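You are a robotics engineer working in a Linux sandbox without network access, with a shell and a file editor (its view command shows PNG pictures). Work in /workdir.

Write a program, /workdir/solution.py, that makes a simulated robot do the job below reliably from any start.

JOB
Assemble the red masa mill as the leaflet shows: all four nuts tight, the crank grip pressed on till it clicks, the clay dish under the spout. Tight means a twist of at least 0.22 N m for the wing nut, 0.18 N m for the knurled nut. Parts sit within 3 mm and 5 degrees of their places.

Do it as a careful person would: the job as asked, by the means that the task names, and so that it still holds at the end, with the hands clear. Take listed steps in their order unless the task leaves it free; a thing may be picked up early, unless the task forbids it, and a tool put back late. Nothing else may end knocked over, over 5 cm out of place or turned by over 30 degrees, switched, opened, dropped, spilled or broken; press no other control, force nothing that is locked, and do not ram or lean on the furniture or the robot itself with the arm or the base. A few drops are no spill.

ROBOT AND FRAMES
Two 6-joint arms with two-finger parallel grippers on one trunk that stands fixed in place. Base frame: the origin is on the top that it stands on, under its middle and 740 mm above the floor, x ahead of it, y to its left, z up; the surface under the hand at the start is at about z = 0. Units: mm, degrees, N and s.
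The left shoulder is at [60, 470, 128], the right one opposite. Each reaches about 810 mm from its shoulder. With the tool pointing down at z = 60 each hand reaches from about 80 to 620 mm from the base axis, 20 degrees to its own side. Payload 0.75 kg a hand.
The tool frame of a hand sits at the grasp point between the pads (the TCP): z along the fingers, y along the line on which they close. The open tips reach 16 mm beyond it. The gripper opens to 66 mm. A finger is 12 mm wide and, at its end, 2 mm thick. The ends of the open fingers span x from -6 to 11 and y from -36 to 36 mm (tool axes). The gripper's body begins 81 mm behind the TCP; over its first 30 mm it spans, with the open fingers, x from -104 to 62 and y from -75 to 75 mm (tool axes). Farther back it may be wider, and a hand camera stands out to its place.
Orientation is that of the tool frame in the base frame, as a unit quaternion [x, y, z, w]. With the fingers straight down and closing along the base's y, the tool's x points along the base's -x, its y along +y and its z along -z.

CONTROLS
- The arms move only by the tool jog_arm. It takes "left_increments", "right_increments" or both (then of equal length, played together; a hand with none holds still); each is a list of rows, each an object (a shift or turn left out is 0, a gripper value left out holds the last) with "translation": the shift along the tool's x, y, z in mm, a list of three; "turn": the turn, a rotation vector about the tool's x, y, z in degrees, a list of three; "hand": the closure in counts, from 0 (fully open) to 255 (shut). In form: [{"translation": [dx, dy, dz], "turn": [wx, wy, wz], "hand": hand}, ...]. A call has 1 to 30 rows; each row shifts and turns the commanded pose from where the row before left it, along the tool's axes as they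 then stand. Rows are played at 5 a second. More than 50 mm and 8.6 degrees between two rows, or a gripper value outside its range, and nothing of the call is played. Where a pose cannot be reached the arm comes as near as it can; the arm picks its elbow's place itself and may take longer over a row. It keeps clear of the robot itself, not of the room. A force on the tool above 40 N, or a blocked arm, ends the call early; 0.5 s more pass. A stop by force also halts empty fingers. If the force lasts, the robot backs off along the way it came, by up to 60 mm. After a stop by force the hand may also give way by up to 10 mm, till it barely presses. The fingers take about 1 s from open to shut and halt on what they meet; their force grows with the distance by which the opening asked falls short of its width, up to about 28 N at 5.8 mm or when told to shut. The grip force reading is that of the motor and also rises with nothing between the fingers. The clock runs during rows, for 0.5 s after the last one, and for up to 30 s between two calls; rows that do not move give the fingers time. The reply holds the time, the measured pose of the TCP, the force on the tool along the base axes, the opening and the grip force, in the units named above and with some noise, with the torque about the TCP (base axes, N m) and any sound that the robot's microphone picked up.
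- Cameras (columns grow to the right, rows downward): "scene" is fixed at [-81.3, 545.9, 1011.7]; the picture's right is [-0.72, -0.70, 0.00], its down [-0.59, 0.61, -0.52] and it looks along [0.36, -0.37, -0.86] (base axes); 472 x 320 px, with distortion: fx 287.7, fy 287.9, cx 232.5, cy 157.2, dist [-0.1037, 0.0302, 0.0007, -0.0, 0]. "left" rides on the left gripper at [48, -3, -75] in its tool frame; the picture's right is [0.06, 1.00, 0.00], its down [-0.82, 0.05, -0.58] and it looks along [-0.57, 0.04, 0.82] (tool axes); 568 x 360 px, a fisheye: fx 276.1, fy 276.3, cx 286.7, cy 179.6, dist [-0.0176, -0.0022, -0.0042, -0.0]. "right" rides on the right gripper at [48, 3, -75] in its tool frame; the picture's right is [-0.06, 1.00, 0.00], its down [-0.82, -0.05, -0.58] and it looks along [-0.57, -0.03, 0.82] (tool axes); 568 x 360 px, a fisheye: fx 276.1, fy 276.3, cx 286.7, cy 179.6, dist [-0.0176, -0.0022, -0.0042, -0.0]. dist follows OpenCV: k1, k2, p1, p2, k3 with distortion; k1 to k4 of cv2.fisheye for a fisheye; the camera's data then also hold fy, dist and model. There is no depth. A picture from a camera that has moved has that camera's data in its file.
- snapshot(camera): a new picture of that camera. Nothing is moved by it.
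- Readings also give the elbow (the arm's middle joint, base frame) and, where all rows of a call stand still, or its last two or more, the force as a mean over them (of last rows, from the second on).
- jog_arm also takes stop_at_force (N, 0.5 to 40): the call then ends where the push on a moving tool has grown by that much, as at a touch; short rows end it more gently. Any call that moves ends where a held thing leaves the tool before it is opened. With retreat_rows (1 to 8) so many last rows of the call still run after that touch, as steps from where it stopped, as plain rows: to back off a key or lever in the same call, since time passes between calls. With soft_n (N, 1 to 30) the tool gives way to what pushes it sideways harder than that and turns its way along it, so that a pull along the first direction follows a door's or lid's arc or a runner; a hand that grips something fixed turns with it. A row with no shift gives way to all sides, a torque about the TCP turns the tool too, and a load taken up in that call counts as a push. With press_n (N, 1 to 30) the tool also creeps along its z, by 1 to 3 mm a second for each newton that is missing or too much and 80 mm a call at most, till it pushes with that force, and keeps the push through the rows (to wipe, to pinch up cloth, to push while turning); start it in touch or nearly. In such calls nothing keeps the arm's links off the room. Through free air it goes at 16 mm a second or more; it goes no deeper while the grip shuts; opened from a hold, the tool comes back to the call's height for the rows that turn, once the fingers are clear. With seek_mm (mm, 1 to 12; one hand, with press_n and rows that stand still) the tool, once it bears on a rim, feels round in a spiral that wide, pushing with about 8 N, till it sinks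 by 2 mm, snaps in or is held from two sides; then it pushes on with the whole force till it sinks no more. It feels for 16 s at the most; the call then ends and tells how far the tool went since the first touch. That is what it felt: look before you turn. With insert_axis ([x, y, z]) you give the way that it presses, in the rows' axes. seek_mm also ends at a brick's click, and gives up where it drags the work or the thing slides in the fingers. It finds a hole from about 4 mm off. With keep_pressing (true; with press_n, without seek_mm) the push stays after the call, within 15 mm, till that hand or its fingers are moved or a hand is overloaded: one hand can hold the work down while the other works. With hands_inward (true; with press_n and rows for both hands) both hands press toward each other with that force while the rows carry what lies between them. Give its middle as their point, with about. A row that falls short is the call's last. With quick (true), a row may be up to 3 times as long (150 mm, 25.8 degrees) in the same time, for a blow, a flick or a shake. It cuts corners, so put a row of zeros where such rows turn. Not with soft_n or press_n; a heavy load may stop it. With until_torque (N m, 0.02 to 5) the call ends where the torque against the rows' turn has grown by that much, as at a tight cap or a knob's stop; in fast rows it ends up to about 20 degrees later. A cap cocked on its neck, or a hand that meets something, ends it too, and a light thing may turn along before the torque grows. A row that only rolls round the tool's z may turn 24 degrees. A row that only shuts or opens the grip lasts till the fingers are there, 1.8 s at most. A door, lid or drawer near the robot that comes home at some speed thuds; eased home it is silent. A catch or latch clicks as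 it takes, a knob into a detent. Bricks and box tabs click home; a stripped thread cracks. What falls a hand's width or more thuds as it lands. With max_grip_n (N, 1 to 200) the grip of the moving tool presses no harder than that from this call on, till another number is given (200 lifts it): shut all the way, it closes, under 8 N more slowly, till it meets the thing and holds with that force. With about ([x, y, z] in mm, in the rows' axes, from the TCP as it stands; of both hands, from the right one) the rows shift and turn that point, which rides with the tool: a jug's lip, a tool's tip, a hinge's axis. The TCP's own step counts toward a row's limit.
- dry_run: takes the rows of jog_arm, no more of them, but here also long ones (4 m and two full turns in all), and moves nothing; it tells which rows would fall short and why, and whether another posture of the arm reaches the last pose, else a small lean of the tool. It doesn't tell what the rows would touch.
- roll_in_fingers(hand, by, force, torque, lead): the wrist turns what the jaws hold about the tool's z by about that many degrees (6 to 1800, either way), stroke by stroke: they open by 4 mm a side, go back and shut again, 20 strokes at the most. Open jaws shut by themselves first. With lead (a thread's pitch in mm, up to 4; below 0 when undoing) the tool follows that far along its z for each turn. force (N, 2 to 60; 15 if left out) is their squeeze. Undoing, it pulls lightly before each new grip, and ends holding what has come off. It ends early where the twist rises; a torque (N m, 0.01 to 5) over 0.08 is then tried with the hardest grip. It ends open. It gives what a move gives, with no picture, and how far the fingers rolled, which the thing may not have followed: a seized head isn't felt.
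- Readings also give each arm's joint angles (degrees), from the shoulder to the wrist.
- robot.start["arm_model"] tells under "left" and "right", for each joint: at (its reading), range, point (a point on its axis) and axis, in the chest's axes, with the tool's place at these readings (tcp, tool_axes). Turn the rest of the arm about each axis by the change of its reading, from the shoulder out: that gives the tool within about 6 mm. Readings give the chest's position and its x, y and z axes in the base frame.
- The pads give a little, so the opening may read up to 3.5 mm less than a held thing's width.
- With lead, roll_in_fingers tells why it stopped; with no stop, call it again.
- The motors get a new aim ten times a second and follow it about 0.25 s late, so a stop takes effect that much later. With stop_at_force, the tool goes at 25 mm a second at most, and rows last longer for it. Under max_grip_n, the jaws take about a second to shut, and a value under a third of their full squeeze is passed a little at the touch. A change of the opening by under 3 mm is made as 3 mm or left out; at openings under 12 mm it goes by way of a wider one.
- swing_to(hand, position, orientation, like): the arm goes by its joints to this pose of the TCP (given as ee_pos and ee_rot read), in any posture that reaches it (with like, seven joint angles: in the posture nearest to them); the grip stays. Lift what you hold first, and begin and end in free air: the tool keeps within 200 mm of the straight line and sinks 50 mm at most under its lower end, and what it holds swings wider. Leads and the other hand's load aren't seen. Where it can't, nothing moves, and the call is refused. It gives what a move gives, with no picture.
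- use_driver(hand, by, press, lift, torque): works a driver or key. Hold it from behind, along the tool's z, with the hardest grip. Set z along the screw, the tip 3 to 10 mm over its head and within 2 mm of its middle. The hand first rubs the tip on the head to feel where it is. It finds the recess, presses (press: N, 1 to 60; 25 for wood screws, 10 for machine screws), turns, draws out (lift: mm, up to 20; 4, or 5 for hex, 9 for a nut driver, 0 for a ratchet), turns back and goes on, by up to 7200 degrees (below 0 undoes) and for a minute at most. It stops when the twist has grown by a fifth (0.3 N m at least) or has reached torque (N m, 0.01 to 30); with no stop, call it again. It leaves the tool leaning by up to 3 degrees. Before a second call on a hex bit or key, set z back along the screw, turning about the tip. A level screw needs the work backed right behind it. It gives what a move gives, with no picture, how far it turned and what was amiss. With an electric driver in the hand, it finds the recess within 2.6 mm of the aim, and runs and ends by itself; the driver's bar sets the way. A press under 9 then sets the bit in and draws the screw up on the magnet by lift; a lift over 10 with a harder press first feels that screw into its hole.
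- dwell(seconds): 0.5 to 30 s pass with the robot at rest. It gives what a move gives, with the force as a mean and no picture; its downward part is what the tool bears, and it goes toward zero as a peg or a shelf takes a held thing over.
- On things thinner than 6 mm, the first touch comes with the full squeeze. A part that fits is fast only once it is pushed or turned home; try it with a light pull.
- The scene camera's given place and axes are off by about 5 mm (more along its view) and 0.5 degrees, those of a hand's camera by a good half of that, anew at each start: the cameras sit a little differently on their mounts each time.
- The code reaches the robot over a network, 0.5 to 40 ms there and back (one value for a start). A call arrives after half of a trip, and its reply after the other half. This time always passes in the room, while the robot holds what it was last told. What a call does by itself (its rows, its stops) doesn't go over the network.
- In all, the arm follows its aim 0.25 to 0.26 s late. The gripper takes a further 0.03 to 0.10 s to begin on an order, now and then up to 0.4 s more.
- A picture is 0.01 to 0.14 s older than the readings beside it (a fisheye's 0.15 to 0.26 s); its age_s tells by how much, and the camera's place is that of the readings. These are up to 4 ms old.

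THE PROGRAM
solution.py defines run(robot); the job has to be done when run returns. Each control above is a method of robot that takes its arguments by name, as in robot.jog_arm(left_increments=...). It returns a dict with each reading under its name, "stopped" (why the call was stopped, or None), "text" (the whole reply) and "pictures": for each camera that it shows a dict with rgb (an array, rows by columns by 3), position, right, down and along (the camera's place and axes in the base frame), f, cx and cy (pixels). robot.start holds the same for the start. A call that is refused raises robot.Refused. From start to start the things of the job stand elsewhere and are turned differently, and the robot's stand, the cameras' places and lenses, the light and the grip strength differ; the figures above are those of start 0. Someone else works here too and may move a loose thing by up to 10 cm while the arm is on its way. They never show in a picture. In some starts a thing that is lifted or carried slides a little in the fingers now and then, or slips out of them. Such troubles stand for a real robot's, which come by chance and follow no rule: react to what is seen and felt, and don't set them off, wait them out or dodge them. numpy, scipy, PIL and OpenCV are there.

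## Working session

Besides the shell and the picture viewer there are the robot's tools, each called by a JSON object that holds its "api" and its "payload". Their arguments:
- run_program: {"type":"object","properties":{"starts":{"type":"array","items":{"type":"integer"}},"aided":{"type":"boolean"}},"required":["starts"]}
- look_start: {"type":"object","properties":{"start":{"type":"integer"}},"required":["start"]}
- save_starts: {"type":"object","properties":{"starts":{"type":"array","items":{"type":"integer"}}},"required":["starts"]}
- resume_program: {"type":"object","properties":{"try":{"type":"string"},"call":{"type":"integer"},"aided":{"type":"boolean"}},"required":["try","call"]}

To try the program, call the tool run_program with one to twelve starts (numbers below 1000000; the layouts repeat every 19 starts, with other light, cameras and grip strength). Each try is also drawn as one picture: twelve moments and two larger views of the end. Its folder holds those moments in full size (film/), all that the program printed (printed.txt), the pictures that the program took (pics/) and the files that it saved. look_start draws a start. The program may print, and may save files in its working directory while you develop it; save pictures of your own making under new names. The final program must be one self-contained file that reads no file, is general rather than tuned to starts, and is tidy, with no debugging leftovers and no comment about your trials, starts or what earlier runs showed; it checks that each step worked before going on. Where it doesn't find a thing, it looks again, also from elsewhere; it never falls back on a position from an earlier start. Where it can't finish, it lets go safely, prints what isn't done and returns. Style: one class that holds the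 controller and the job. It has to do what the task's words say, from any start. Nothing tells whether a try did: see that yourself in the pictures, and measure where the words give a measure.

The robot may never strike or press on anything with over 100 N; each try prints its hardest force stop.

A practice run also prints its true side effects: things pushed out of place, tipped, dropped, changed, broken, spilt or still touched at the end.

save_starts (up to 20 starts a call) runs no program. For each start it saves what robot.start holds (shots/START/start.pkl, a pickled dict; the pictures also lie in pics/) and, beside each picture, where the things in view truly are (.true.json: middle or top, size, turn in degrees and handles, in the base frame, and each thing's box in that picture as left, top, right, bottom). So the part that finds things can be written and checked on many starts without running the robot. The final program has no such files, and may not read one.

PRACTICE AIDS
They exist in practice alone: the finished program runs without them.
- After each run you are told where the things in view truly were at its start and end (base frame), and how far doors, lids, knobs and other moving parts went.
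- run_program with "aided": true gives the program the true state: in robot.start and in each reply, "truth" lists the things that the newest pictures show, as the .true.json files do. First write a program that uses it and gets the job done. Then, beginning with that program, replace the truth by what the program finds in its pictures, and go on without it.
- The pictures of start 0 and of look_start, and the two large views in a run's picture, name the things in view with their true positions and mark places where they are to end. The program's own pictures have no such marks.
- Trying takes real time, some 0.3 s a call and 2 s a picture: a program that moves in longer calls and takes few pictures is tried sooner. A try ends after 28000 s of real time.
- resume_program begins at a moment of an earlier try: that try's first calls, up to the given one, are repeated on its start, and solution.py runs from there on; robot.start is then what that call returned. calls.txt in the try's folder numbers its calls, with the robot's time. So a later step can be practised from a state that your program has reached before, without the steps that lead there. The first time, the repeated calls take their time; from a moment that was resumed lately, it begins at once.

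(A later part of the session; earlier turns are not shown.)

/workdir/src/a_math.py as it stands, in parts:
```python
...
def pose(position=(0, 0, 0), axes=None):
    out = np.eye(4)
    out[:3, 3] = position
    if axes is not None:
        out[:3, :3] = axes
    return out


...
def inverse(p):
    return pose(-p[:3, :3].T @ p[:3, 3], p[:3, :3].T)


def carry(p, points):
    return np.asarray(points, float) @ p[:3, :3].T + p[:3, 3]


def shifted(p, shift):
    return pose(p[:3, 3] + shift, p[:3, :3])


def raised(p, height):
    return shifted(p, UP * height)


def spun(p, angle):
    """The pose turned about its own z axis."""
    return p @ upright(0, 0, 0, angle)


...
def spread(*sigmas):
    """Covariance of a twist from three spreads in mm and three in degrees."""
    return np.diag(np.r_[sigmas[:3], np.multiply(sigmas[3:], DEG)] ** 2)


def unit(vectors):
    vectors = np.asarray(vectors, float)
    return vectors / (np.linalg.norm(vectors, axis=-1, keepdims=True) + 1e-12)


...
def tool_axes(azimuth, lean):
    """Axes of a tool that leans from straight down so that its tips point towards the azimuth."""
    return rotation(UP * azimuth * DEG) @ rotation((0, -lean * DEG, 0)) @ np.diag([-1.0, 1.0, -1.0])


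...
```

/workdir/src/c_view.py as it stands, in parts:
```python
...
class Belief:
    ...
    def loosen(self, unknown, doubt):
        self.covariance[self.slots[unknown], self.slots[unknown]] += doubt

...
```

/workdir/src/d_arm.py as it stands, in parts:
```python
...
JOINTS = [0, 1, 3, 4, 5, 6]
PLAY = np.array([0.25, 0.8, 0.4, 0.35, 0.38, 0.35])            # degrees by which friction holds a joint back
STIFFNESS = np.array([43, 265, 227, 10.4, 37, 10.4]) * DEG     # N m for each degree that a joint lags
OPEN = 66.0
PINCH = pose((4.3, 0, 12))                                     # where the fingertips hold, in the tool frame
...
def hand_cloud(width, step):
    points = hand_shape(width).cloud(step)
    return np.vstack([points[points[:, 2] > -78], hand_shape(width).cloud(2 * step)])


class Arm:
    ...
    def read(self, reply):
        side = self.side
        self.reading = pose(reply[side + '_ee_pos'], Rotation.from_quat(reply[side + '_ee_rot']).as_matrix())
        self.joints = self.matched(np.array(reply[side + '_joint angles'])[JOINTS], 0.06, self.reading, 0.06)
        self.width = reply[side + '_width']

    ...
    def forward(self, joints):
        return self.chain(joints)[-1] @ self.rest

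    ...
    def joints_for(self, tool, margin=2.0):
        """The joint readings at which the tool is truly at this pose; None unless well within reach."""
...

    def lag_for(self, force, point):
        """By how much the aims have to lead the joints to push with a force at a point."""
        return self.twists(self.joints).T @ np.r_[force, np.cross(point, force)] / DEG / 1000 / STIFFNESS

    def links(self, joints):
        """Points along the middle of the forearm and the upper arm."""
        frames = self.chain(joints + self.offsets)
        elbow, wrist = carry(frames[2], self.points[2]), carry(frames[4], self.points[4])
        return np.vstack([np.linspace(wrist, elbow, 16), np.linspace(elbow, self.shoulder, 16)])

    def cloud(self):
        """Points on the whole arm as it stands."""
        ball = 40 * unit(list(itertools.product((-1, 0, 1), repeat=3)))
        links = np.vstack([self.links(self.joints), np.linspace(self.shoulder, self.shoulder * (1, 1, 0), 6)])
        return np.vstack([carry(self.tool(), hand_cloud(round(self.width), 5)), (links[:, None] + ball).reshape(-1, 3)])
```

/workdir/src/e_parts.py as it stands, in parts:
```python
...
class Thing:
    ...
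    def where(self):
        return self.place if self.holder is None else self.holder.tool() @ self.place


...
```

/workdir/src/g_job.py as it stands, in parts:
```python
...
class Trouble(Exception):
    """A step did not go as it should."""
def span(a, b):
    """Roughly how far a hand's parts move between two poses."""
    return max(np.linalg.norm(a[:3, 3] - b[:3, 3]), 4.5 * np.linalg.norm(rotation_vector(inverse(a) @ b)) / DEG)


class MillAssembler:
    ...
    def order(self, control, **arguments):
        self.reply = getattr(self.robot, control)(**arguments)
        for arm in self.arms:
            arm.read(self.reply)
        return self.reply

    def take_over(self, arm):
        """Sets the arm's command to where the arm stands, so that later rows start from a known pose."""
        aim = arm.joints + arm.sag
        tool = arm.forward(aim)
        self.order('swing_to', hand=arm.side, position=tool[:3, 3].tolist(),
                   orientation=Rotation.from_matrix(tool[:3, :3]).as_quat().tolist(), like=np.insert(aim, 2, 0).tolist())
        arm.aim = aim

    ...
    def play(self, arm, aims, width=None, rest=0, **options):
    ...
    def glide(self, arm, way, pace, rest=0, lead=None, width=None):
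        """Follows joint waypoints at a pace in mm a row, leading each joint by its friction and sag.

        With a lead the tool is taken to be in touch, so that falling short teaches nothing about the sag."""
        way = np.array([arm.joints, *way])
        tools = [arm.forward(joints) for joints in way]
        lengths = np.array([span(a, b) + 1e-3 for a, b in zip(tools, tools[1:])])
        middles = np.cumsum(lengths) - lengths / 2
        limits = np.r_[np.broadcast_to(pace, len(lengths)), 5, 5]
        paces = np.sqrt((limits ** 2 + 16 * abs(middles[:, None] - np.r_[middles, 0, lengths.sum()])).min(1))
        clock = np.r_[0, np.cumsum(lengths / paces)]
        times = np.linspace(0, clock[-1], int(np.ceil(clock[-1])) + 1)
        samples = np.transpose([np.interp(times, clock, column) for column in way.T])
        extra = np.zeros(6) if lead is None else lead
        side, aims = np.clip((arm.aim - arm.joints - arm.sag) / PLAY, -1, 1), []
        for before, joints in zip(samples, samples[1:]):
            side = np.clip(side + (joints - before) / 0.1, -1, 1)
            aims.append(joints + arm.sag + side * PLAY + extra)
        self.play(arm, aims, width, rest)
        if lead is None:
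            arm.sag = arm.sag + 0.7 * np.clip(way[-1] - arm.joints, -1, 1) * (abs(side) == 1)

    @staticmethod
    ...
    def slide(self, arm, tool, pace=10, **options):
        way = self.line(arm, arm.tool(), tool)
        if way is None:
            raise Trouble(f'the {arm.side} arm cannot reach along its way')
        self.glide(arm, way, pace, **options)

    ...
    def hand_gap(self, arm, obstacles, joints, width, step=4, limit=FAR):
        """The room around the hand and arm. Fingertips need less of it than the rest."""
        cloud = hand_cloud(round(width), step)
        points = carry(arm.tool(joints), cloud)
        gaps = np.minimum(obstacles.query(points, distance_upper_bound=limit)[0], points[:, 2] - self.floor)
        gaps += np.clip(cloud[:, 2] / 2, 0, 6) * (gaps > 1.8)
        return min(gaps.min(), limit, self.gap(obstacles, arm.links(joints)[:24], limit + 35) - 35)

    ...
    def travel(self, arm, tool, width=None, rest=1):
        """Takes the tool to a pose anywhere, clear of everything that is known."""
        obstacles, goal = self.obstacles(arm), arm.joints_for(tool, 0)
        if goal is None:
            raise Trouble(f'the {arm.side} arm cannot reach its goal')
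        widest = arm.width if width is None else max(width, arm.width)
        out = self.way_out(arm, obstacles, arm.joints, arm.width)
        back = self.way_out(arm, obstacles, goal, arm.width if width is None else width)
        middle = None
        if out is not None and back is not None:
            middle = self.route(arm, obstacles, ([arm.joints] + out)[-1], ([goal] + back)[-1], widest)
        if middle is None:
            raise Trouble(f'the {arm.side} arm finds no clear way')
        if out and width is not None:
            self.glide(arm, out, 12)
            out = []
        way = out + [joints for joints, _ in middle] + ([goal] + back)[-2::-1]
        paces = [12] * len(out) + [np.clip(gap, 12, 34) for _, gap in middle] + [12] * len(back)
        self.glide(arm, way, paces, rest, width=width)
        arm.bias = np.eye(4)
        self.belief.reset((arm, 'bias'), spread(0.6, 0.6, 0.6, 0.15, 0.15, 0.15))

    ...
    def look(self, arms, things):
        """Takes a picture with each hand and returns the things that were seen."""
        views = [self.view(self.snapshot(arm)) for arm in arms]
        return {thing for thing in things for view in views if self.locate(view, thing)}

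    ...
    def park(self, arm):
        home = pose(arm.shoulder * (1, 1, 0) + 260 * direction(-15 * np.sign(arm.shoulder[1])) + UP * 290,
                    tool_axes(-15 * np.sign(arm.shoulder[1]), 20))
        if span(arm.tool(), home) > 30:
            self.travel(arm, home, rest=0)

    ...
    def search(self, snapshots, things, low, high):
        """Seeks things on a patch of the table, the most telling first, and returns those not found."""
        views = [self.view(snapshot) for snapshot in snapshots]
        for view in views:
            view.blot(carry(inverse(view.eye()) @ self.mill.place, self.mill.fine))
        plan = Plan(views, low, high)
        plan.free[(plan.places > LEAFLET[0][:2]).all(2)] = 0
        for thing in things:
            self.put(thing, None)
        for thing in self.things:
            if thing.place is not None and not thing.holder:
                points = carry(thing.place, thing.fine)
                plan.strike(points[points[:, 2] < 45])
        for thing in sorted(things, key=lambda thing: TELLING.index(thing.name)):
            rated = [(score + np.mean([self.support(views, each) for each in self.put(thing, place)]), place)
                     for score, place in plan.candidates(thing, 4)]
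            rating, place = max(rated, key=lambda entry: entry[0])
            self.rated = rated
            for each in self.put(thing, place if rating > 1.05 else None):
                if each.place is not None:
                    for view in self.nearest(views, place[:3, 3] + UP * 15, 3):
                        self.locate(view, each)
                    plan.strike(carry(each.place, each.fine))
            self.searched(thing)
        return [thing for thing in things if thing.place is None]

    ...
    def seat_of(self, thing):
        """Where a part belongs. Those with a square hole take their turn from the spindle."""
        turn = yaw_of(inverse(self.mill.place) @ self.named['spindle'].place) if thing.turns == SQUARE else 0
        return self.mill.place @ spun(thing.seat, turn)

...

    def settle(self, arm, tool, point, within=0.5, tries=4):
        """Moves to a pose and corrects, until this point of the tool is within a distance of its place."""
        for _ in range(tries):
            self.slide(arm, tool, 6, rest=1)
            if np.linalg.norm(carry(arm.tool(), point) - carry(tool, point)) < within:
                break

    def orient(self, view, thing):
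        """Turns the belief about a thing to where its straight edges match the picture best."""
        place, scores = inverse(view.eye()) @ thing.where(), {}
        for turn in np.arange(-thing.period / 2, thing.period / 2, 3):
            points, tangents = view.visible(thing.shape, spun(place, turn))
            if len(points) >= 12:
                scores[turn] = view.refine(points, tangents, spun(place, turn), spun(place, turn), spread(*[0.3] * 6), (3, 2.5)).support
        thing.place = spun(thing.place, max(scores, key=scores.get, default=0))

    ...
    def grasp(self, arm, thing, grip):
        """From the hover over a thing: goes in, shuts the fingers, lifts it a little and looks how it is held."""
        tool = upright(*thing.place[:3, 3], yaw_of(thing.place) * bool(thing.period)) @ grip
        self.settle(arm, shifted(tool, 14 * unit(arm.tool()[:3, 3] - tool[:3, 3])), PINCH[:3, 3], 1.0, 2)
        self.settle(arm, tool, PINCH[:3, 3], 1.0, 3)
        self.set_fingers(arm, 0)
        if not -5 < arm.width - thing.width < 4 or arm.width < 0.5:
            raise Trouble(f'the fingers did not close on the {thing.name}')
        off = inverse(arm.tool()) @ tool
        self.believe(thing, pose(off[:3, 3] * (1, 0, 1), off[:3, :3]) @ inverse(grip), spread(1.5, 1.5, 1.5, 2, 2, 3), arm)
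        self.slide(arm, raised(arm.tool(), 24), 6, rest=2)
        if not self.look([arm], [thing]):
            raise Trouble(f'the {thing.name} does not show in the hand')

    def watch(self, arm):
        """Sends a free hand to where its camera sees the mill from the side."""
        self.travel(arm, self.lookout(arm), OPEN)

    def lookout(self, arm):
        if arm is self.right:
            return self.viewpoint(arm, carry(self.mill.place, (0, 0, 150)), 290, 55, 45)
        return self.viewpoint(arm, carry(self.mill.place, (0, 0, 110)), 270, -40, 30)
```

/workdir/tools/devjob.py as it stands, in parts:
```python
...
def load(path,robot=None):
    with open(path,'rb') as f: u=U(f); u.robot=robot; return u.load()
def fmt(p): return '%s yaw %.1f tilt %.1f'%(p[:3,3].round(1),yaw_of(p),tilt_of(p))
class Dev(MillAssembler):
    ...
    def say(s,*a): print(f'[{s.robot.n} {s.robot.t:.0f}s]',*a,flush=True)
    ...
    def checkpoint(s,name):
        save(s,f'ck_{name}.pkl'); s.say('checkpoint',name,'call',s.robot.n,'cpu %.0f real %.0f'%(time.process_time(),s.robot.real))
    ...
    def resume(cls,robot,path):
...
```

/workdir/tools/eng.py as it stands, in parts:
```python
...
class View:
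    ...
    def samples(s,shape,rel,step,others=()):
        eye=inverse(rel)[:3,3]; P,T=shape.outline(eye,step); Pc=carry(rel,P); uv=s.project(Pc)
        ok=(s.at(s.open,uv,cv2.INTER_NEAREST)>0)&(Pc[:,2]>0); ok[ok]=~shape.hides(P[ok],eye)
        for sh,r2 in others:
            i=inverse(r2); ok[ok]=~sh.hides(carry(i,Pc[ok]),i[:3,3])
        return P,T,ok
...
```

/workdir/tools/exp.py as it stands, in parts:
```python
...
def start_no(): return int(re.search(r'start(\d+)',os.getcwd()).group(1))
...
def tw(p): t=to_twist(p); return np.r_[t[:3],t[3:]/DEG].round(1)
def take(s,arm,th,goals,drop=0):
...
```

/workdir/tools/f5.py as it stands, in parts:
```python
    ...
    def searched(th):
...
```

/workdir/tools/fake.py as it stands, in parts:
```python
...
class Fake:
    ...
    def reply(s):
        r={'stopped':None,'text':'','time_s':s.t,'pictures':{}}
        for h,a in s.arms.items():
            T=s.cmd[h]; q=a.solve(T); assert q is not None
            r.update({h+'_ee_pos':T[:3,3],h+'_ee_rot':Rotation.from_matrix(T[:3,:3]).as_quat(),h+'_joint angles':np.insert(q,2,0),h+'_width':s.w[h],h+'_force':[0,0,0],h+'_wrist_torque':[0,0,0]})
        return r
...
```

```bash
cd /workdir; cat runs/014_start4/solution.py; python - <<'EOF'
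import pickle,numpy as np
np.set_printoptions(precision=2,suppress=True,linewidth=220,floatmode='fixed',sign=' ')
o=pickle.load(open('runs/013_start4/ident.pkl','rb'))
q0=None
for tag,a0,aims,q,t,F in o:
    if tag=='B':
        print(tag,'lag',aims[-1]-q,'dq',q-q0)
    q0=q
EOF
```

```text
exec(open('/workdir/tools/exp.py').read(),globals())
@guard
def run(robot,box):
    s=box['s']=Dev.resume(robot,f'/workdir/v/found{start_no()}.pkl'); s.floor=0; s.keep=False
    L,R=s.arms; s.park(R)
    s.travel(L,pose((300,130,200),tool_axes(-50,15)))
    rng=np.random.default_rng(1); out=[]
    def go(tag,aims,rest=0,**k):
        a0=L.aim; s.play(L,aims,rest=rest,**k); out.append((tag,a0,np.array(aims),L.joints,s.robot.t,s.reply['left_force']))
    B=np.array([0.3,1.0,0.5,0.45,0.42,0.45]); c=L.aim.copy()
    for k in range(16): go('A',[c+(-1)**k*B*2],rest=2)
    for k in range(10): go('Z',[],rest=2)
    for k in range(14): go('T',[L.aim+1e-3*(-1)**k],rest=1)
    for k in range(12): go('S',list(np.linspace(L.aim,c+(-1)**k*B*2,11)[1:]),rest=2)
    for k in range(12): go('J0',[L.aim+(-1)**k*B*3*np.eye(6)[0]],rest=2)
    for k in range(12): go('J4',[L.aim+(-1)**k*B*3*np.eye(6)[4]],rest=2)
    for k in range(12): go('F',[c+(-1)**k*B*2],rest=2,stop_at_force=40)
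    pickle.dump(out,open('ident.pkl','wb'))
B lag [-0.08 -1.87 -0.67  0.18  0.10 -0.15] dq [ 0.14 -0.07  0.03 -0.41 -0.12  0.20]
B lag [ 0.02 -1.66 -0.54 -0.11  0.20 -0.07] dq [-0.03 -0.01 -0.03  0.38 -0.02  0.01]
B lag [ 0.05 -1.41 -0.44 -0.18  0.13  0.02] dq [ 0.02 -0.05 -0.00  0.16  0.15 -0.00]
B lag [ 0.09 -1.20 -0.34 -0.04  0.06  0.15] dq [ 0.02 -0.01 -0.00 -0.05  0.15 -0.04]
B lag [-0.06 -1.06 -0.20  0.08  0.16 -0.07] dq [ 0.21  0.06 -0.04 -0.03 -0.01  0.31]
B lag [-0.01 -0.82 -0.24 -0.26  0.17  0.05] dq [ 0.01 -0.05  0.15  0.42  0.07 -0.03]
B lag [-0.02 -0.65 -0.20  0.02  0.17  0.08] dq [ 0.07  0.03  0.06 -0.18  0.09  0.06]
B lag [ 0.02 -0.43 -0.22 -0.00  0.27  0.17] dq [ 0.03 -0.02  0.12  0.11 -0.01  0.00]
B lag [-0.08 -0.23 -0.25  0.10  0.27  0.13] dq [ 0.16 -0.00  0.13 -0.01  0.08  0.12]
B lag [-0.02 -0.18 -0.22  0.04  0.27 -0.03] dq [-0.00  0.15  0.07  0.16  0.09  0.26]
B lag [ 0.02 -0.00 -0.22  0.09  0.37  0.05] dq [ 0.02  0.02  0.10  0.03 -0.02  0.01]
B lag [ 0.07  0.07 -0.43 -0.12  0.43  0.15] dq [ 0.01  0.13  0.30  0.30  0.02 -0.01]
B lag [-0.12 -0.03 -0.40  0.16  0.39 -0.06] dq [ 0.25  0.30  0.08 -0.18  0.12  0.30]
B lag [-0.08  0.01 -0.31 -0.05  0.37  0.04] dq [ 0.01  0.16  0.01  0.29  0.11 -0.01]
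B lag [-0.10  0.02 -0.35  0.17  0.38  0.08] dq [ 0.08  0.19  0.13 -0.12  0.07  0.05]
B lag [ 0.00  0.05 -0.29 -0.10  0.42  0.16] dq [-0.04  0.17  0.04  0.36  0.05  0.01]
B lag [ 0.06 -0.07 -0.31 -0.08  0.14  0.29] dq [ 0.00  0.32  0.12  0.07  0.37 -0.04]
B lag [ 0.11  0.08 -0.40  0.04  0.21  0.37] dq [ 0.01  0.05  0.19 -0.03  0.01  0.00]
B lag [-0.07 -0.07 -0.44  0.22  0.29 -0.32] dq [ 0.24  0.35  0.14 -0.08  0.00  0.79]
B lag [-0.08 -0.07 -0.33  0.31  0.39 -0.34] dq [ 0.07  0.20 -0.01 -0.01 -0.01  0.10]
B lag [-0.00  0.05 -0.28  0.06  0.33 -0.25] dq [-0.02  0.08  0.05  0.34  0.14  0.00]
B lag [ 0.04 -0.24 -0.26  0.14 -0.04 -0.13] dq [ 0.02  0.50  0.08  0.02  0.46 -0.03]
B lag [-0.01 -0.45 -0.36  0.03 -0.00 -0.21] dq [-0.01  0.01  0.01  0.01 -0.13 -0.01]
B lag [-0.03 -0.66 -0.46 -0.11 -0.12 -0.33] dq [-0.04  0.01  0.00  0.06  0.03  0.03]
B lag [-0.08 -0.88 -0.57 -0.21  0.03  0.09] dq [-0.01  0.02  0.01  0.01 -0.23 -0.52]
B lag [-0.07 -1.06 -0.66 -0.18 -0.05  0.02] dq [-0.07 -0.01 -0.01 -0.12 -0.00 -0.01]
B lag [-0.05 -1.26 -0.73 -0.28 -0.08 -0.03] dq [-0.08 -0.00 -0.02  0.01 -0.06 -0.04]
B lag [-0.07 -1.41 -0.85  0.02 -0.12 -0.10] dq [-0.05 -0.05  0.01 -0.39 -0.04 -0.02]
B lag [-0.10 -1.64 -0.82  0.07  0.01 -0.19] dq [-0.03  0.02 -0.13 -0.14 -0.21  0.00]
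B lag [-0.17 -1.75 -0.85 -0.03 -0.02 -0.26] dq [ 0.01 -0.09 -0.07  0.02 -0.05 -0.02]
B lag [-0.18 -1.93 -0.91 -0.00 -0.14 -0.34] dq [-0.05 -0.01 -0.04 -0.12  0.03 -0.01]
B lag [-0.12 -2.01 -0.95 -0.13 -0.06 -0.27] dq [-0.12 -0.12 -0.06  0.03 -0.17 -0.16]
B lag [-0.06 -2.12 -0.95 -0.21 -0.05 -0.25] dq [-0.12 -0.09 -0.10 -0.01 -0.08 -0.11]
B lag [-0.13 -2.03 -1.03  0.04  0.16 -0.32] dq [ 0.01 -0.30 -0.02 -0.34 -0.30 -0.03]
B lag [-0.18 -2.03 -0.97 -0.04  0.01 -0.40] dq [-0.02 -0.20 -0.16 -0.01  0.06 -0.00]
B lag [-0.18 -1.96 -0.95 -0.18 -0.01 -0.39] dq [-0.06 -0.26 -0.12  0.05 -0.06 -0.10]
B lag [-0.09 -1.96 -0.92 -0.14 -0.00 -0.30] dq [-0.15 -0.21 -0.13 -0.13 -0.09 -0.18]
B lag [-0.15 -1.94 -0.86 -0.16  0.01 -0.28] dq [-0.00 -0.22 -0.16 -0.07 -0.10 -0.11]
B lag [-0.13 -2.05 -0.89 -0.27 -0.04 -0.33] dq [-0.07 -0.09 -0.07  0.02 -0.03 -0.04]
B lag [-0.24 -2.04 -0.94  0.27 -0.16 -0.47] dq [ 0.05 -0.22 -0.05 -0.63  0.03  0.05]
B lag [-0.21 -1.97 -1.01  0.18 -0.11 -0.45] dq [-0.09 -0.27 -0.03 -0.00 -0.13 -0.11]
B lag [-0.24 -1.97 -1.01  0.06 -0.22 -0.46] dq [-0.04 -0.20 -0.11  0.02  0.02 -0.07]
B lag [-0.15 -2.14 -0.64 -0.02 -0.19 -0.41] dq [-0.15 -0.02 -0.47 -0.01 -0.12 -0.14]
B lag [-0.04 -1.99 -0.71 -0.16 -0.08  0.05] dq [-0.17 -0.35 -0.03  0.05 -0.19 -0.55]
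```

```bash
cd /workdir; python - <<'EOF'
import pickle,numpy as np
np.set_printoptions(precision=2,suppress=True,linewidth=220)
rows=pickle.load(open('v/sagrows.pkl','rb'))
lag=np.array([r[2] for r in rows]); D=np.array([r[3] for r in rows]); LV=np.array([r[4] for r in rows])
for j,cs in ((1,[[1],[2],[0,2],[1,2]]),(2,[[1],[2]])):
    for cols in cs:
        A=np.c_[LV[:,j][:,cols],D[:,j],D[:,j]*abs(LV[:,j,cols[-1]])]
        c=np.linalg.lstsq(A,lag[:,j],rcond=None)[0]; print(j,cols,c,(lag[:,j]-A@c).std().round(3))
EOF
```

```text
1 [1] [2.79 0.32 1.6 ] 0.195
1 [2] [2.47 0.44 1.03] 0.238
1 [0, 2] [2.31 1.95 0.91 0.16] 0.205
1 [1, 2] [2.34 0.34 0.33 1.43] 0.201
2 [1] [1.3  0.42 0.11] 0.284
2 [2] [1.22 0.31 0.51] 0.289
```

```bash
cd /workdir; python - <<'EOF'
import re
p='src/d_arm.py'; s=open(p).read()
s=s.replace("""PLAY = np.array([0.25, 0.8, 0.4, 0.35, 0.38, 0.35])            # degrees by which friction holds a joint back
""","""SAG = np.array([0, 2.8, 1.3, 3.0, 1.8, 0])                     # degrees by which a joint sags for each metre of lever
PLAY = np.array([0.12, 0.32, 0.42, 0.08, 0.2, 0.13])           # degrees by which friction holds an unloaded joint back
""")
s=s.replace("""    def lag_for(self, force, point):
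        \"\"\"By how much the aims have to lead the joints to push with a force at a point.\"\"\"
        return self.twists(self.joints).T @ np.r_[force, np.cross(point, force)] / DEG / 1000 / STIFFNESS
""","""    def levers(self, joints, points):
        \"\"\"Rows: how far a degree of each joint moves a point.\"\"\"
        twists = self.twists(joints).T
        return twists[:, :3] + np.cross(twists[:, 3:], points)

    def lags(self, joints):
        \"\"\"By how many degrees each joint sags, and by how many friction holds it back.\"\"\"
        tool = self.forward(joints)
        wrist = carry(tool @ inverse(self.rest), self.points[4])
        levers = self.levers(joints, [wrist] * 3 + [tool[:3, 3]] * 3)[:, 2] / DEG / 1000
        return SAG * levers + self.sag, PLAY + (0, 1.6, 0, 0, 0, 0) * abs(levers)

    def lead_for(self, force, point):
        \"\"\"By how much the aims have to lead the joints to push with a force at a point.\"\"\"
        return self.levers(self.joints, point) @ force / DEG / 1000 / STIFFNESS
""")
open(p,'w').write(s)
p='src/g_job.py'; s=open(p).read()
s=s.replace("aim = arm.joints + arm.sag\n","aim = arm.joints + arm.lags(arm.joints)[0]\n")
s=s.replace("""        side, aims = np.clip((arm.aim - arm.joints - arm.sag) / PLAY, -1, 1), []
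        for before, joints in zip(samples, samples[1:]):
            side = np.clip(side + (joints - before) / 0.1, -1, 1)
            aims.append(joints + arm.sag + side * PLAY + extra)
        self.play(arm, aims, width, rest)
        if lead is None:
            arm.sag = arm.sag + 0.7 * np.clip(way[-1] - arm.joints, -1, 1) * (abs(side) == 1)
""","""        sag, play = arm.lags(arm.joints)
        side, aims = np.clip((arm.aim - arm.joints - sag) / play, -1, 1), []
        for before, joints in zip(samples, samples[1:]):
            side, (sag, play) = np.clip(side + (joints - before) / 0.06, -1, 1), arm.lags(joints)
            aims.append(joints + sag + side * play + extra)
        self.play(arm, aims, width, rest)
        if lead is None:
            arm.sag = arm.sag + 0.25 * np.clip(way[-1] - arm.joints, -1, 1) * (abs(side) == 1)
""")
s=s.replace("            self.rated = rated\n","").replace("            self.searched(thing)\n","")
open(p,'w').write(s)
p='tools/exp.py'; s=open(p).read()
s+='''
def begin(robot,box,path=None):
    s=box['s']=Dev.resume(robot,path or f'/workdir/v/found{start_no()}.pkl'); s.floor=0
    if path is None:
        for a in s.arms: a.sag=np.zeros(6)
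    return s
'''
open(p,'w').write(s)
EOF
cat > solution.py <<'EOF'
exec(open('/workdir/tools/exp.py').read(),globals())
@guard
def run(robot,box):
    s=begin(robot,box); s.keep=False
    L,R=s.arms; s.park(R)
    T=pose((330,130,190),tool_axes(-50,30)); P=PINCH[:3,3]
    s.travel(L,T)
    rng=np.random.default_rng(1)
    for name,W in (('012',[1,1,1,0,0,0]),('014',[1,1,0,0,1,0]),('134',[0,1,0,1,1,0]),('all',None)):
        for k in range(5):
            t=shifted(T,rng.uniform(-10,10,3)); s.slide(L,t,6,rest=1); errs=[]
            for i in range(6):
                e=carry(t,P)-carry(L.tool(),P); errs.append(e)
                if W is None: s.slide(L,t,6,rest=1)
                else: s.glide(L,[L.joints+np.linalg.pinv(L.levers(L.joints,carry(L.tool(),P)).T*W)@e],3,rest=1)
            errs.append(carry(t,P)-carry(L.tool(),P))
            print(name,'xy',np.linalg.norm(np.array(errs)[:,:2],axis=1).round(1),'z',np.array(errs)[:,2].round(1),'sag',L.sag.round(2))
EOF
```

```text
(no output)
```

{"api": "resume_program", "payload": {"try": "010_start4", "call": 45, "aided": true}}

```text
start 4: the program ran to its end; ended at 236 s after 142 calls; force stops 0; side effects: none; picture: runs/015_start4/film.png
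truly, at the start (base frame, mm): bronze bush middle [342.0, -54.0, 11.0], turned -79.0 degrees; mill spindle middle [166.0, -300.0, 98.0], turned -64.0 degrees; masa wiper middle [247.0, 170.0, 9.0], turned -13.0 degrees; grinding plate middle [284.0, 328.0, 12.0], turned -93.0 degrees; corn hopper middle [456.0, 579.0, 35.0], turned -81.0 degrees; feed worm middle [304.0, -121.0, 17.0], turned -96.0 degrees; ring gasket middle [243.0, 505.0, 16.0], turned -89.0 degrees; upper plate middle [452.0, 352.0, 15.0], turned -90.0 degrees; bearing bridge middle [616.0, -201.0, 7.0], turned -98.0 degrees; nylon bush middle [363.0, -104.0, 12.0], turned -92.0 degrees; mill crank middle [490.0, -90.0, 15.0], turned -96.0 degrees; crank washer middle [144.0, -256.0, 39.0], turned -64.0 degrees; clay dish middle [340.0, -288.0, 19.0], turned -94.0 degrees; wing nut middle [187.0, -24.0, 10.0], turned -51.0 degrees; wing nut middle [130.0, -29.0, 10.0], turned -34.0 degrees; wing nut middle [226.0, -111.0, 10.0], turned -18.0 degrees
truly, at the end (base frame, mm): bronze bush middle [342.0, -54.0, 11.0], turned -79.0 degrees; mill spindle middle [166.0, -300.0, 98.0], turned -64.0 degrees; masa wiper middle [247.0, 170.0, 9.0], turned -13.0 degrees; grinding plate middle [284.0, 328.0, 12.0], turned -93.0 degrees; corn hopper middle [456.0, 579.0, 35.0], turned -81.0 degrees; feed worm middle [304.0, -121.0, 17.0], turned -96.0 degrees; ring gasket middle [243.0, 505.0, 16.0], turned -89.0 degrees; upper plate middle [452.0, 352.0, 15.0], turned -90.0 degrees; bearing bridge middle [616.0, -201.0, 7.0], turned -98.0 degrees; nylon bush middle [363.0, -104.0, 12.0], turned -92.0 degrees; mill crank middle [490.0, -90.0, 15.0], turned -96.0 degrees; crank washer middle [144.0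, -256.0, 39.0], turned -64.0 degrees; clay dish middle [340.0, -288.0, 19.0], turned -94.0 degrees; wing nut middle [187.0, -24.0, 10.0], turned -51.0 degrees; wing nut middle [130.0, -29.0, 10.0], turned -34.0 degrees; wing nut middle [226.0, -111.0, 10.0], turned -18.0 degrees
012 xy [0.7 0.6 1.1 0.5 0.3 0.8 0.7] z [ 1.4 -0.4 -1.3  0.8  0.6 -1.6  0.4] sag [-0.05  0.03 -0.14 -0.05  0.11 -0.06]
012 xy [0.9 0.  0.2 0.4 0.5 0.4 0.8] z [ 0.6  0.8  0.7  0.2 -1.   1.1 -1.6] sag [-0.09 -0.04 -0.15 -0.01  0.21 -0.1 ]
012 xy [0.5 0.3 0.2 0.  0.1 0.3 0.4] z [ 0.1  0.1 -0.  -0.  -0.1  0.2  0.1] sag [-0.13 -0.11 -0.07  0.08  0.15 -0.19]
012 xy [0.4 0.5 0.6 0.2 0.5 0.4 0.4] z [ 0.2 -0.4 -0.4 -0.3  0.4  0.4 -0.6] sag [-0.15 -0.06 -0.06  0.08  0.13 -0.22]
012 xy [1.3 1.  0.6 0.4 0.3 1.4 0.5] z [-1.3 -1.5 -0.1  0.3  0.8 -2.8 -1.1] sag [-0.07  0.03  0.1   0.01  0.13 -0.16]
014 xy [0.4 0.5 0.2 0.1 0.6 0.5 0.1] z [ 1.3  0.1 -0.  -0.4 -0.4 -0.4 -0.3] sag [-0.12 -0.02  0.12  0.02  0.16 -0.25]
014 xy [0.7 0.6 0.6 0.7 0.5 0.8 0.4] z [1.8 1.3 0.8 0.6 0.7 0.3 0.2] sag [-0.11 -0.1   0.08  0.08  0.06 -0.34]
014 xy [0.6 0.4 0.3 0.1 0.4 0.6 0.6] z [ 0.9  0.4 -0.1 -0.6 -0.8 -0.8 -1. ] sag [-0.09 -0.07  0.02 -0.03  0.18 -0.16]
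014 xy [1.4 0.5 0.5 0.8 1.1 0.5 0.2] z [ 0.7  0.3  0.7  0.6  0.3 -0.   0.4] sag [-0.1  -0.03 -0.08 -0.06  0.21 -0.02]
014 xy [0.4 0.4 0.3 0.9 0.1 1.3 1.3] z [-0.8 -1.  -1.2 -1.8  0.9 -0.  -0.4] sag [-0.11  0.04 -0.05  0.05  0.15 -0.15]
134 xy [1.1 0.6 0.4 1.1 0.1 0.7 0.6] z [ 0.9  1.2  1.3 -0.9 -0.4  0.1  0.2] sag [-0.06  0.04 -0.1   0.06  0.2  -0.02]
134 xy [0.6 0.5 0.4 0.5 0.8 0.8 0.8] z [ 1.   0.  -0.1 -0.8 -0.5 -0.4 -0.3] sag [-0.01 -0.   -0.08 -0.21  0.15  0.09]
134 xy [1.5 0.8 0.9 0.3 0.2 0.2 0.2] z [ 2.7  2.5 -0.9 -0.7 -0.4 -0.2 -0. ] sag [ 0.06 -0.02 -0.21 -0.24  0.33  0.22]
134 xy [0.4 0.5 0.4 0.5 0.5 0.7 0.9] z [ 0.9  0.4 -0.9 -1.2 -0.5  0.1  0.9] sag [ 0.07 -0.09 -0.22 -0.22  0.34  0.21]
134 xy [2.  1.7 1.  0.5 0.6 0.2 1. ] z [-1.  -1.8  1.2  0.4  0.1 -0.3 -1. ] sag [-0.04 -0.11 -0.2  -0.04  0.1  -0.04]
all xy [1.3 0.6 1.1 1.7 1.  1.  1. ] z [-1.4 -0.3  0.4 -0.1 -0.8 -1.  -0.8] sag [-0.14 -0.12 -0.12  0.23  0.2  -0.17]
all xy [1.2 0.9 1.  0.9 0.4 0.8 0.4] z [-1.2 -1.   0.4  0.3  0.  -0.6 -0.4] sag [-0.14 -0.2   0.06  0.16  0.07 -0.25]
all xy [1.2 0.3 1.2 0.3 0.3 0.3 0.5] z [ 0.4  0.6 -0.1 -0.3 -0.2  0.6  0.8] sag [-0.11 -0.09 -0.19  0.01  0.37  0.06]
all xy [0.3 0.4 0.5 0.5 0.4 1.  0.5] z [ 0.2  0.2  0.2  0.2 -0.3 -0.5 -0.7] sag [-0.04 -0.08 -0.16 -0.12  0.23  0.26]
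all xy [0.3 0.4 0.3 0.6 0.4 0.7 0.7] z [ 0.5  0.6 -0.3 -1.9  0.3  0.2  0.1] sag [-0.11 -0.07 -0.17  0.01  0.23  0.17]
```

```bash
cd /workdir; python - <<'EOF'
p='src/g_job.py'; s=open(p).read()
a=s.index("    def settle(self"); b=s.index("    def orient(self")
s=s[:a]+'''    def settle(self, arm, tool, point, within=0.5, tries=6):
        """Moves to a pose and corrects with three joints, until this point of the tool is close to its place."""
        if span(arm.tool(), tool) > 3:
            self.slide(arm, tool, 6, rest=1)
        for _ in range(tries):
            at = carry(arm.tool(), point)
            if np.linalg.norm((carry(tool, point) - at) * (1, 1, 0.5)) < within:
                break
            turns = np.linalg.pinv(arm.levers(arm.joints, at).T * (1, 1, 0.3, 0, 1, 0)) @ (carry(tool, point) - at)
            self.glide(arm, [arm.joints + turns * (1, 1, 0.3, 0, 1, 0)], 3, rest=1)

'''+s[b:]
s=s.replace("""        self.settle(arm, shifted(tool, 14 * unit(arm.tool()[:3, 3] - tool[:3, 3])), PINCH[:3, 3], 1.0, 2)
        self.settle(arm, tool, PINCH[:3, 3], 1.0, 3)
""","""        self.settle(arm, shifted(tool, 14 * unit(arm.tool()[:3, 3] - tool[:3, 3])), PINCH[:3, 3], 1.5)
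        self.settle(arm, tool, PINCH[:3, 3], 0.8)
""")
open(p,'w').write(s)
EOF
cat > solution.py <<'EOF'
exec(open('/workdir/tools/exp.py').read(),globals())
@guard
def run(robot,box):
    s=begin(robot,box)
    L,R=s.arms; th=s.named['bronze bush']
    s.park(R)
    goal,d=take(s,L,th,[spun(s.seat_of(th),t) for t in th.turns])
    s.watch(R)
    tool=lambda h,off=(0,0,0): shifted(raised(goal,h),off)@inverse(th.place)
    s.travel(L,tool(60)); s.look([L,R],[s.mill,th])
    s.settle(L,tool(18),th.place[:3,3]); s.look([L,R],[s.mill,th])
    s.goal=goal
    s.checkpoint('over')
    rel=lambda: tw(inverse(goal)@th.where())
    F=lambda: np.array(s.reply['left_force'])
    # stiffness: press on the floor beside the hole
    s.settle(L,tool(15,(8,0,0)),th.place[:3,3]); s.say('at',rel(),F())
    lv=L.levers(L.joints,th.where()[:3,3]); step=np.linalg.pinv(lv.T)
    start=L.joints; 
    for k in range(1,9):
        t=L.joints_for(tool(15-2*k,(8,0,0))); sag,play=L.lags(t)
        s.play(L,[t+sag+play*np.sign(t-start)],rest=2); s.say('down',2*k,rel(),F(),'lag',L.aim-L.joints-sag)
    s.slide(L,tool(18,(8,0,0)),6,rest=1,lead=np.zeros(6))
    for off,w,n in (((3,0,0),6,10),((0,3,0),6,10),((0,5,0),10,10)):
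        s.settle(L,tool(14,off),th.place[:3,3]); s.say('at',rel(),F())
        ax=(L.reading[:3,:3].T@-UP).tolist()
        r=s.order('jog_arm',left_increments=[{'translation':[0,0,0]}]*2,press_n=n,seek_mm=w,insert_axis=ax)
        s.say('seek',r['stopped'],rel(),F(),[l for l in r['text'].split('\n') if not l.startswith(('left_','right_','chest','head','time_s','truth'))])
        s.take_over(L); s.say('taken',rel(),F())
        s.slide(L,tool(18),6,rest=1,lead=np.zeros(6)); s.say('up',rel(),F())
        s.belief.loosen((th,'place'),spread(.5,.5,.5,1,1,1)); s.look([L,R],[s.mill,th]); s.say('look',rel())
EOF
```

```text
(no output)
```

{"api": "resume_program", "payload": {"try": "010_start4", "call": 45, "aided": true}}

```text
start 4: the program ran to its end; ended at 111 s after 11 calls; force stops 0; side effects: mill lower bush is still touched; picture: runs/016_start4/film.png
truly, at the start (base frame, mm): bronze bush middle [342.0, -54.0, 11.0], turned -79.0 degrees; mill spindle middle [166.0, -300.0, 98.0], turned -64.0 degrees; masa wiper middle [247.0, 170.0, 9.0], turned -13.0 degrees; grinding plate middle [284.0, 328.0, 12.0], turned -93.0 degrees; corn hopper middle [456.0, 579.0, 35.0], turned -81.0 degrees; feed worm middle [304.0, -121.0, 17.0], turned -96.0 degrees; ring gasket middle [243.0, 505.0, 16.0], turned -89.0 degrees; upper plate middle [452.0, 352.0, 15.0], turned -90.0 degrees; bearing bridge middle [616.0, -201.0, 7.0], turned -98.0 degrees; nylon bush middle [363.0, -104.0, 12.0], turned -92.0 degrees; mill crank middle [490.0, -90.0, 15.0], turned -96.0 degrees; crank washer middle [144.0, -256.0, 39.0], turned -64.0 degrees; clay dish middle [340.0, -288.0, 19.0], turned -94.0 degrees; wing nut middle [187.0, -24.0, 10.0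], turned -51.0 degrees; wing nut middle [130.0, -29.0, 10.0], turned -34.0 degrees; wing nut middle [226.0, -111.0, 10.0], turned -18.0 degrees
truly, at the end (base frame, mm): bronze bush middle [343.0, -55.0, 36.0], turned -80.0 degrees; mill spindle middle [166.0, -300.0, 98.0], turned -64.0 degrees; masa wiper middle [247.0, 170.0, 9.0], turned -13.0 degrees; corn hopper middle [456.0, 579.0, 35.0], turned -81.0 degrees; feed worm middle [304.0, -121.0, 17.0], turned -96.0 degrees; ring gasket middle [243.0, 505.0, 16.0], turned -89.0 degrees; upper plate middle [452.0, 352.0, 15.0], turned -90.0 degrees; bearing bridge middle [616.0, -201.0, 7.0], turned -98.0 degrees; nylon bush middle [363.0, -104.0, 12.0], turned -92.0 degrees; mill crank middle [490.0, -90.0, 15.0], turned -96.0 degrees; crank washer middle [144.0, -256.0, 39.0], turned -64.0 degrees; clay dish middle [340.0, -288.0, 19.0], turned -94.0 degrees; wing nut middle [187.0, -24.0, 10.0], turned -51.0 degrees; wing nut middle [130.0, -29.0, 10.0], turned -34.0 degrees; wing nut middle [226.0, -111.0, 10.0], turned -18.0 degrees; knurled nut middle [226.0, 73.0, 9.0], turned -86.0 degrees
[1 92s] bronze bush left cost 4.1 -20@15 -> -20@-165 drop 0.0
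[3 100s]  seen [ 0.4  0.3 -0.3  0.   0.  -0. ]
[9 107s]  held w 30.8 [ 0.2  0.  -0.3 -0.8  0.1  0.2]
Traceback (most recent call last):
  File "<string>", line 41, in glide
  File "/workdir/src/g_job.py", line 95, in glide
    self.play(arm, aims, width, rest)
    ~~~~~~~~~^^^^^^^^^^^^^^^^^^^^^^^^
  File "/workdir/src/g_job.py", line 74, in play
    raise Trouble(f"the {arm.side} arm stopped: {reply['stopped'] or 'out of reach'}")
<run_path>.Trouble: the right arm stopped: out of reach
```

```bash
cd /workdir; cat runs/016_start4/log.txt | cut -c1-700; cat > /tmp/a.py <<'EOF'
exec(open('/workdir/tools/exp.py').read())
s=load('/workdir/runs/016_start4/fail.pkl')
R=s.right; print(R.joints,R.offsets,R.joints_for(s.lookout(R),0),fmt(s.lookout(R)))
EOF
python /tmp/a.py
```

```text
[3 100s] fit 3 l bronze bush OK sup 0.70 n 97 sur 0.3 d [0.4 0.4 1.4 0.  0.  0. ] dist 154
[9 107s] fit 9 l bronze bush OK sup 0.82 n 104 sur 0.6 d [ 0.2 -0.2  0.  -1.2 -0.  -0. ] dist 117
[10 110s] jog_arm None {'right hand out of reach, approached as far as the arm can': 'row 14 (row 14: the arm would meet the other arm; short by 15.0 mm and 2.0 degrees)', "right joints allow a turn about the tool's z of": [160.0, -180.0]} right hand out of reach, approached as far as the arm can: row 14 (row 14: the arm would meet the other arm; short by 15.0 mm and 2.0 degrees)|right joints allow a turn about the tool's z of: [160.0, -180.0]
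[11 111s] swing_to None {} 
[ 59.98 -12.05  98.66  -6.4   50.63  10.51] [ 0.82  0.23 -0.28 -1.38 -0.17  0.34] [62.05 -2.84 97.44 -7.1  41.21 11.62] [298.3 -47.3 265.5] yaw 55.0 tilt 135.0
```

```bash
cd /workdir; cat > /tmp/a.py <<'EOF'
exec(open('/workdir/tools/exp.py').read())
s=load('/workdir/runs/016_start4/fail.pkl')
L,R=s.arms
def parts(a,j):
    return carry(a.forward(j),hand_cloud(round(a.width),5)),a.links(j-a.offsets)
hl,ll=parts(L,L.joints)
for j in (R.joints,R.joints_for(s.lookout(R),0)):
    hr,lr=parts(R,j)
    for n,a,b in (('hand-hand',hl,hr),('Llinks-Rhand',ll,hr),('Lhand-Rlinks',hl,lr),('links',ll,lr)):
        d,i=cKDTree(a).query(b); k=d.argmin(); print(n,d.min().round(1),carry(inverse(L.reading),a[i[k]]),carry(inverse(R.forward(j)),b[k]))
EOF
python /tmp/a.py
```

```text
hand-hand 10.5 [  -1.56    8.83 -234.98] [ 9.3 35.  16. ]
Llinks-Rhand 46.8 [   0.01   -0.05 -199.78] [ 9.3 35.  16. ]
Lhand-Rlinks 212.5 [ -32.14   33.88 -234.97] [   0.12    0.01 -199.71]
links 263.3 [   0.01   -0.05 -199.78] [   0.12    0.01 -199.71]
hand-hand 0.6 [   8.76  -34.11 -212.2 ] [ 4.92 34.18  3.89]
Llinks-Rhand 7.1 [  -3.38  -39.75 -203.28] [11.76 38.58  7.16]
Lhand-Rlinks 149.0 [ -32.14   33.88 -234.97] [   0.12    0.01 -199.71]
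links 197.8 [   0.01   -0.05 -199.78] [   0.12    0.01 -199.71]
```

```bash
cd /workdir; python - <<'EOF'
p='src/g_job.py'; s=open(p).read()
s=s.replace("""        if goal is None:
            raise Trouble(f'the {arm.side} arm cannot reach its goal')
""","""        if goal is None or self.hand_gap(arm, obstacles, goal, arm.width if width is None else width) < 1.5:
            raise Trouble(f'the {arm.side} arm cannot reach its goal')
""")
open(p,'w').write(s)
p='src/d_arm.py'; s=open(p).read()
s=s.replace("""        \"\"\"Points on the whole arm as it stands.\"\"\"
        ball = 40 * unit(list(itertools.product((-1, 0, 1), repeat=3)))
        links = np.vstack([self.links(self.joints), np.linspace(self.shoulder, self.shoulder * (1, 1, 0), 6)])
        return np.vstack([carry(self.tool(), hand_cloud(round(self.width), 5)), (links[:, None] + ball).reshape(-1, 3)])
""","""        \"\"\"Points on and around the whole arm as it stands.\"\"\"
        ball = unit(list(itertools.product((-1, 0, 1), repeat=3)))
        links = np.vstack([self.links(self.joints), np.linspace(self.shoulder, self.shoulder * (1, 1, 0), 6)])
        hand = carry(self.tool(), hand_cloud(round(self.width), 10))
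        return np.vstack([(hand[:, None] + 14 * ball[::2]).reshape(-1, 3), (links[:, None] + 50 * ball).reshape(-1, 3)])
""")
open(p,'w').write(s)
p='solution.py'; s=open(p).read()
s=s.replace("    s.watch(R)\n","").replace("s.travel(L,tool(60)); s.look","s.travel(L,tool(60)); s.watch(R); s.look")
open(p,'w').write(s)
EOF
```

```text
(no output)
```

{"api": "resume_program", "payload": {"try": "010_start4", "call": 45, "aided": true}}

```text
start 4: the program ran to its end; ended at 211 s after 69 calls; force stops 0; side effects: mill lower bush is still touched; picture: runs/017_start4/film.png
truly, at the start (base frame, mm): bronze bush middle [342.0, -54.0, 11.0], turned -79.0 degrees; mill spindle middle [166.0, -300.0, 98.0], turned -64.0 degrees; masa wiper middle [247.0, 170.0, 9.0], turned -13.0 degrees; grinding plate middle [284.0, 328.0, 12.0], turned -93.0 degrees; corn hopper middle [456.0, 579.0, 35.0], turned -81.0 degrees; feed worm middle [304.0, -121.0, 17.0], turned -96.0 degrees; ring gasket middle [243.0, 505.0, 16.0], turned -89.0 degrees; upper plate middle [452.0, 352.0, 15.0], turned -90.0 degrees; bearing bridge middle [616.0, -201.0, 7.0], turned -98.0 degrees; nylon bush middle [363.0, -104.0, 12.0], turned -92.0 degrees; mill crank middle [490.0, -90.0, 15.0], turned -96.0 degrees; crank washer middle [144.0, -256.0, 39.0], turned -64.0 degrees; clay dish middle [340.0, -288.0, 19.0], turned -94.0 degrees; wing nut middle [187.0, -24.0, 10.0], turned -51.0 degrees; wing nut middle [130.0, -29.0, 10.0], turned -34.0 degrees; wing nut middle [226.0, -111.0, 10.0], turned -18.0 degrees
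truly, at the end (base frame, mm): bronze bush middle [398.0, 89.0, 87.0], turned 87.0 degrees; mill spindle middle [166.0, -300.0, 98.0], turned -64.0 degrees; masa wiper middle [247.0, 170.0, 9.0], turned -13.0 degrees; grinding plate middle [284.0, 328.0, 12.0], turned -93.0 degrees; corn hopper middle [456.0, 579.0, 35.0], turned -81.0 degrees; feed worm middle [304.0, -121.0, 17.0], turned -96.0 degrees; ring gasket middle [243.0, 505.0, 16.0], turned -89.0 degrees; upper plate middle [452.0, 352.0, 15.0], turned -90.0 degrees; bearing bridge middle [616.0, -201.0, 7.0], turned -98.0 degrees; nylon bush middle [363.0, -104.0, 12.0], turned -92.0 degrees; mill crank middle [490.0, -90.0, 15.0], turned -96.0 degrees; crank washer middle [144.0, -256.0, 39.0], turned -64.0 degrees; clay dish middle [340.0, -288.0, 19.0], turned -94.0 degrees; wing nut middle [187.0, -24.0, 10.0], turned -51.0 degrees; wing nut middle [130.0, -29.0, 10.0], turned -34.0 degrees; wing nut middle [226.0, -111.0, 10.0], turned -18.0 degrees

[28 133s] at [-7.8 -0.1 15.7 -0.1 -0.3 -0.1] [ 0.5 -0.8 -0.9]
[29 134s] down 2 [-8.7  1.3 15.4  0.2  0.1 -0.1] [ 5.8 -4.8  0.2] lag [ 0.09 -1.41  1.27 -0.17 -0.69 -0.2 ]
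[30 136s] down 4 [-8.7  1.6 14.4  0.2  0.1 -0. ] [ 5.4 -5.  -0.8] lag [ 0.06 -1.35  1.38 -0.16 -0.77 -0.33]
[31 137s] down 6 [-8.2  1.5 12.7  0.2  0.1 -0.1] [ 5.7 -4.9  0.4] lag [ 0.06 -1.24  1.21 -0.22 -0.75 -0.28]
[32 138s] down 8 [-7.9  1.4 12.8  0.3  0.2 -0.2] [ 4.1 -3.5 -0.5] lag [ 0.04 -0.95  1.1  -0.21 -0.78 -0.18]
[33 139s] down 10 [-7.9  1.5 12.8  0.6  0.4 -0.1] [ 6.7 -3.6  2.9] lag [ 0.05 -0.55  0.79 -0.24 -0.55 -0.14]
[34 140s] down 12 [-7.3  1.9 12.   0.9  0.1 -0. ] [ 1.7 -0.9 14.4] lag [ 0.17  1.99  0.66 -0.71 -0.59 -0.1 ]
[35 141s] down 14 [-7.3  2.1 11.9  1.1  0.1 -0.1] [ 2.4  0.7 17.1] lag [ 0.19  2.15  0.72 -0.78 -0.69 -0.05]
[36 142s] down 16 [-7.   2.4 11.3  1.3  0.3 -0.1] [ 2.4 -1.8 17.1] lag [ 0.17  2.43  0.49 -0.84 -0.53  0.01]
[43 149s] at [-2.7 -0.  13.5  0.  -0.4  0.2] [-5.8  4.7 -1.9]
[44 167s] seek None [ 1.   0.5  4.1  0.6 -0.6 -1.7] [-5.7  5.4  4.6] ["left joints allow a turn about the tool's z of: [220.0, -120.0]", 'the left tool went since the first touch: [-4.5, 0.3, -7.0]']
[45 168s] taken [ 0.9  0.7  6.1  0.6 -0.5 -1.8] [-0.8  2.7 -2.2]
[46 169s] up [-1.5  1.  18.4  0.3  0.1  0.1] [ 1.4 -0.5 -1.6]
[48 169s] look [-0.8  1.3 18.7  0.7  0.4  0.1]
[55 176s] at [-0.2 -2.9 13.4  0.  -0.1 -0. ] [-0.7  1.  -2.2]
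[56 190s] seek stopped in row 2 (left hand): it sank and bears again, or is held from two sides; the commanded pose is now the measured one [ 3.3  1.1 -0.3  2.7  1.  -1.5] [-0.2  0.2  1.3] ["left joints allow a turn about the tool's z of: [220.0, -120.0]", 'the left tool went since the first touch: [-4.7, -0.7, -5.4]', 'stopped in row 2 (left hand): it sank and bears again, or is held from two sides; the commanded pose is now the measured one']
[57 190s] taken [ 3.3  0.9  0.4  2.7  1.  -1.6] [-5.5  2.1 -6.8]
[58 192s] up [-1.3  0.2 19.4  0.3  0.3 -0.1] [-4.3  4.9 -2.2]
[60 192s] look [-1.2  0.4 20.3  1.  -0.3 -0.1]
[64 196s] at [ 0.  -5.1 14.9  0.2 -0.1 -0.2] [-3.3  2.3 -1.6]
[65 208s] seek None [-18.9 -11.8   6.    1.7   0.7  -0.2] [-4.5  4.9  7.4] ["left joints allow a turn about the tool's z of: [220.0, -120.0]", 'the left tool went since the first touch: [17.1, 8.7, -0.8]']
[66 209s] taken [-19.8 -11.2   8.    1.8   0.9  -0.3] [-3.5  2.2 -1.6]
[67 211s] up [-1.7  1.  20.3  0.4  0.4  0.1] [-0.3  0.5 -2.6]
[69 211s] look [-1.3  1.3 20.1  0.4  0.4  0.2]
```

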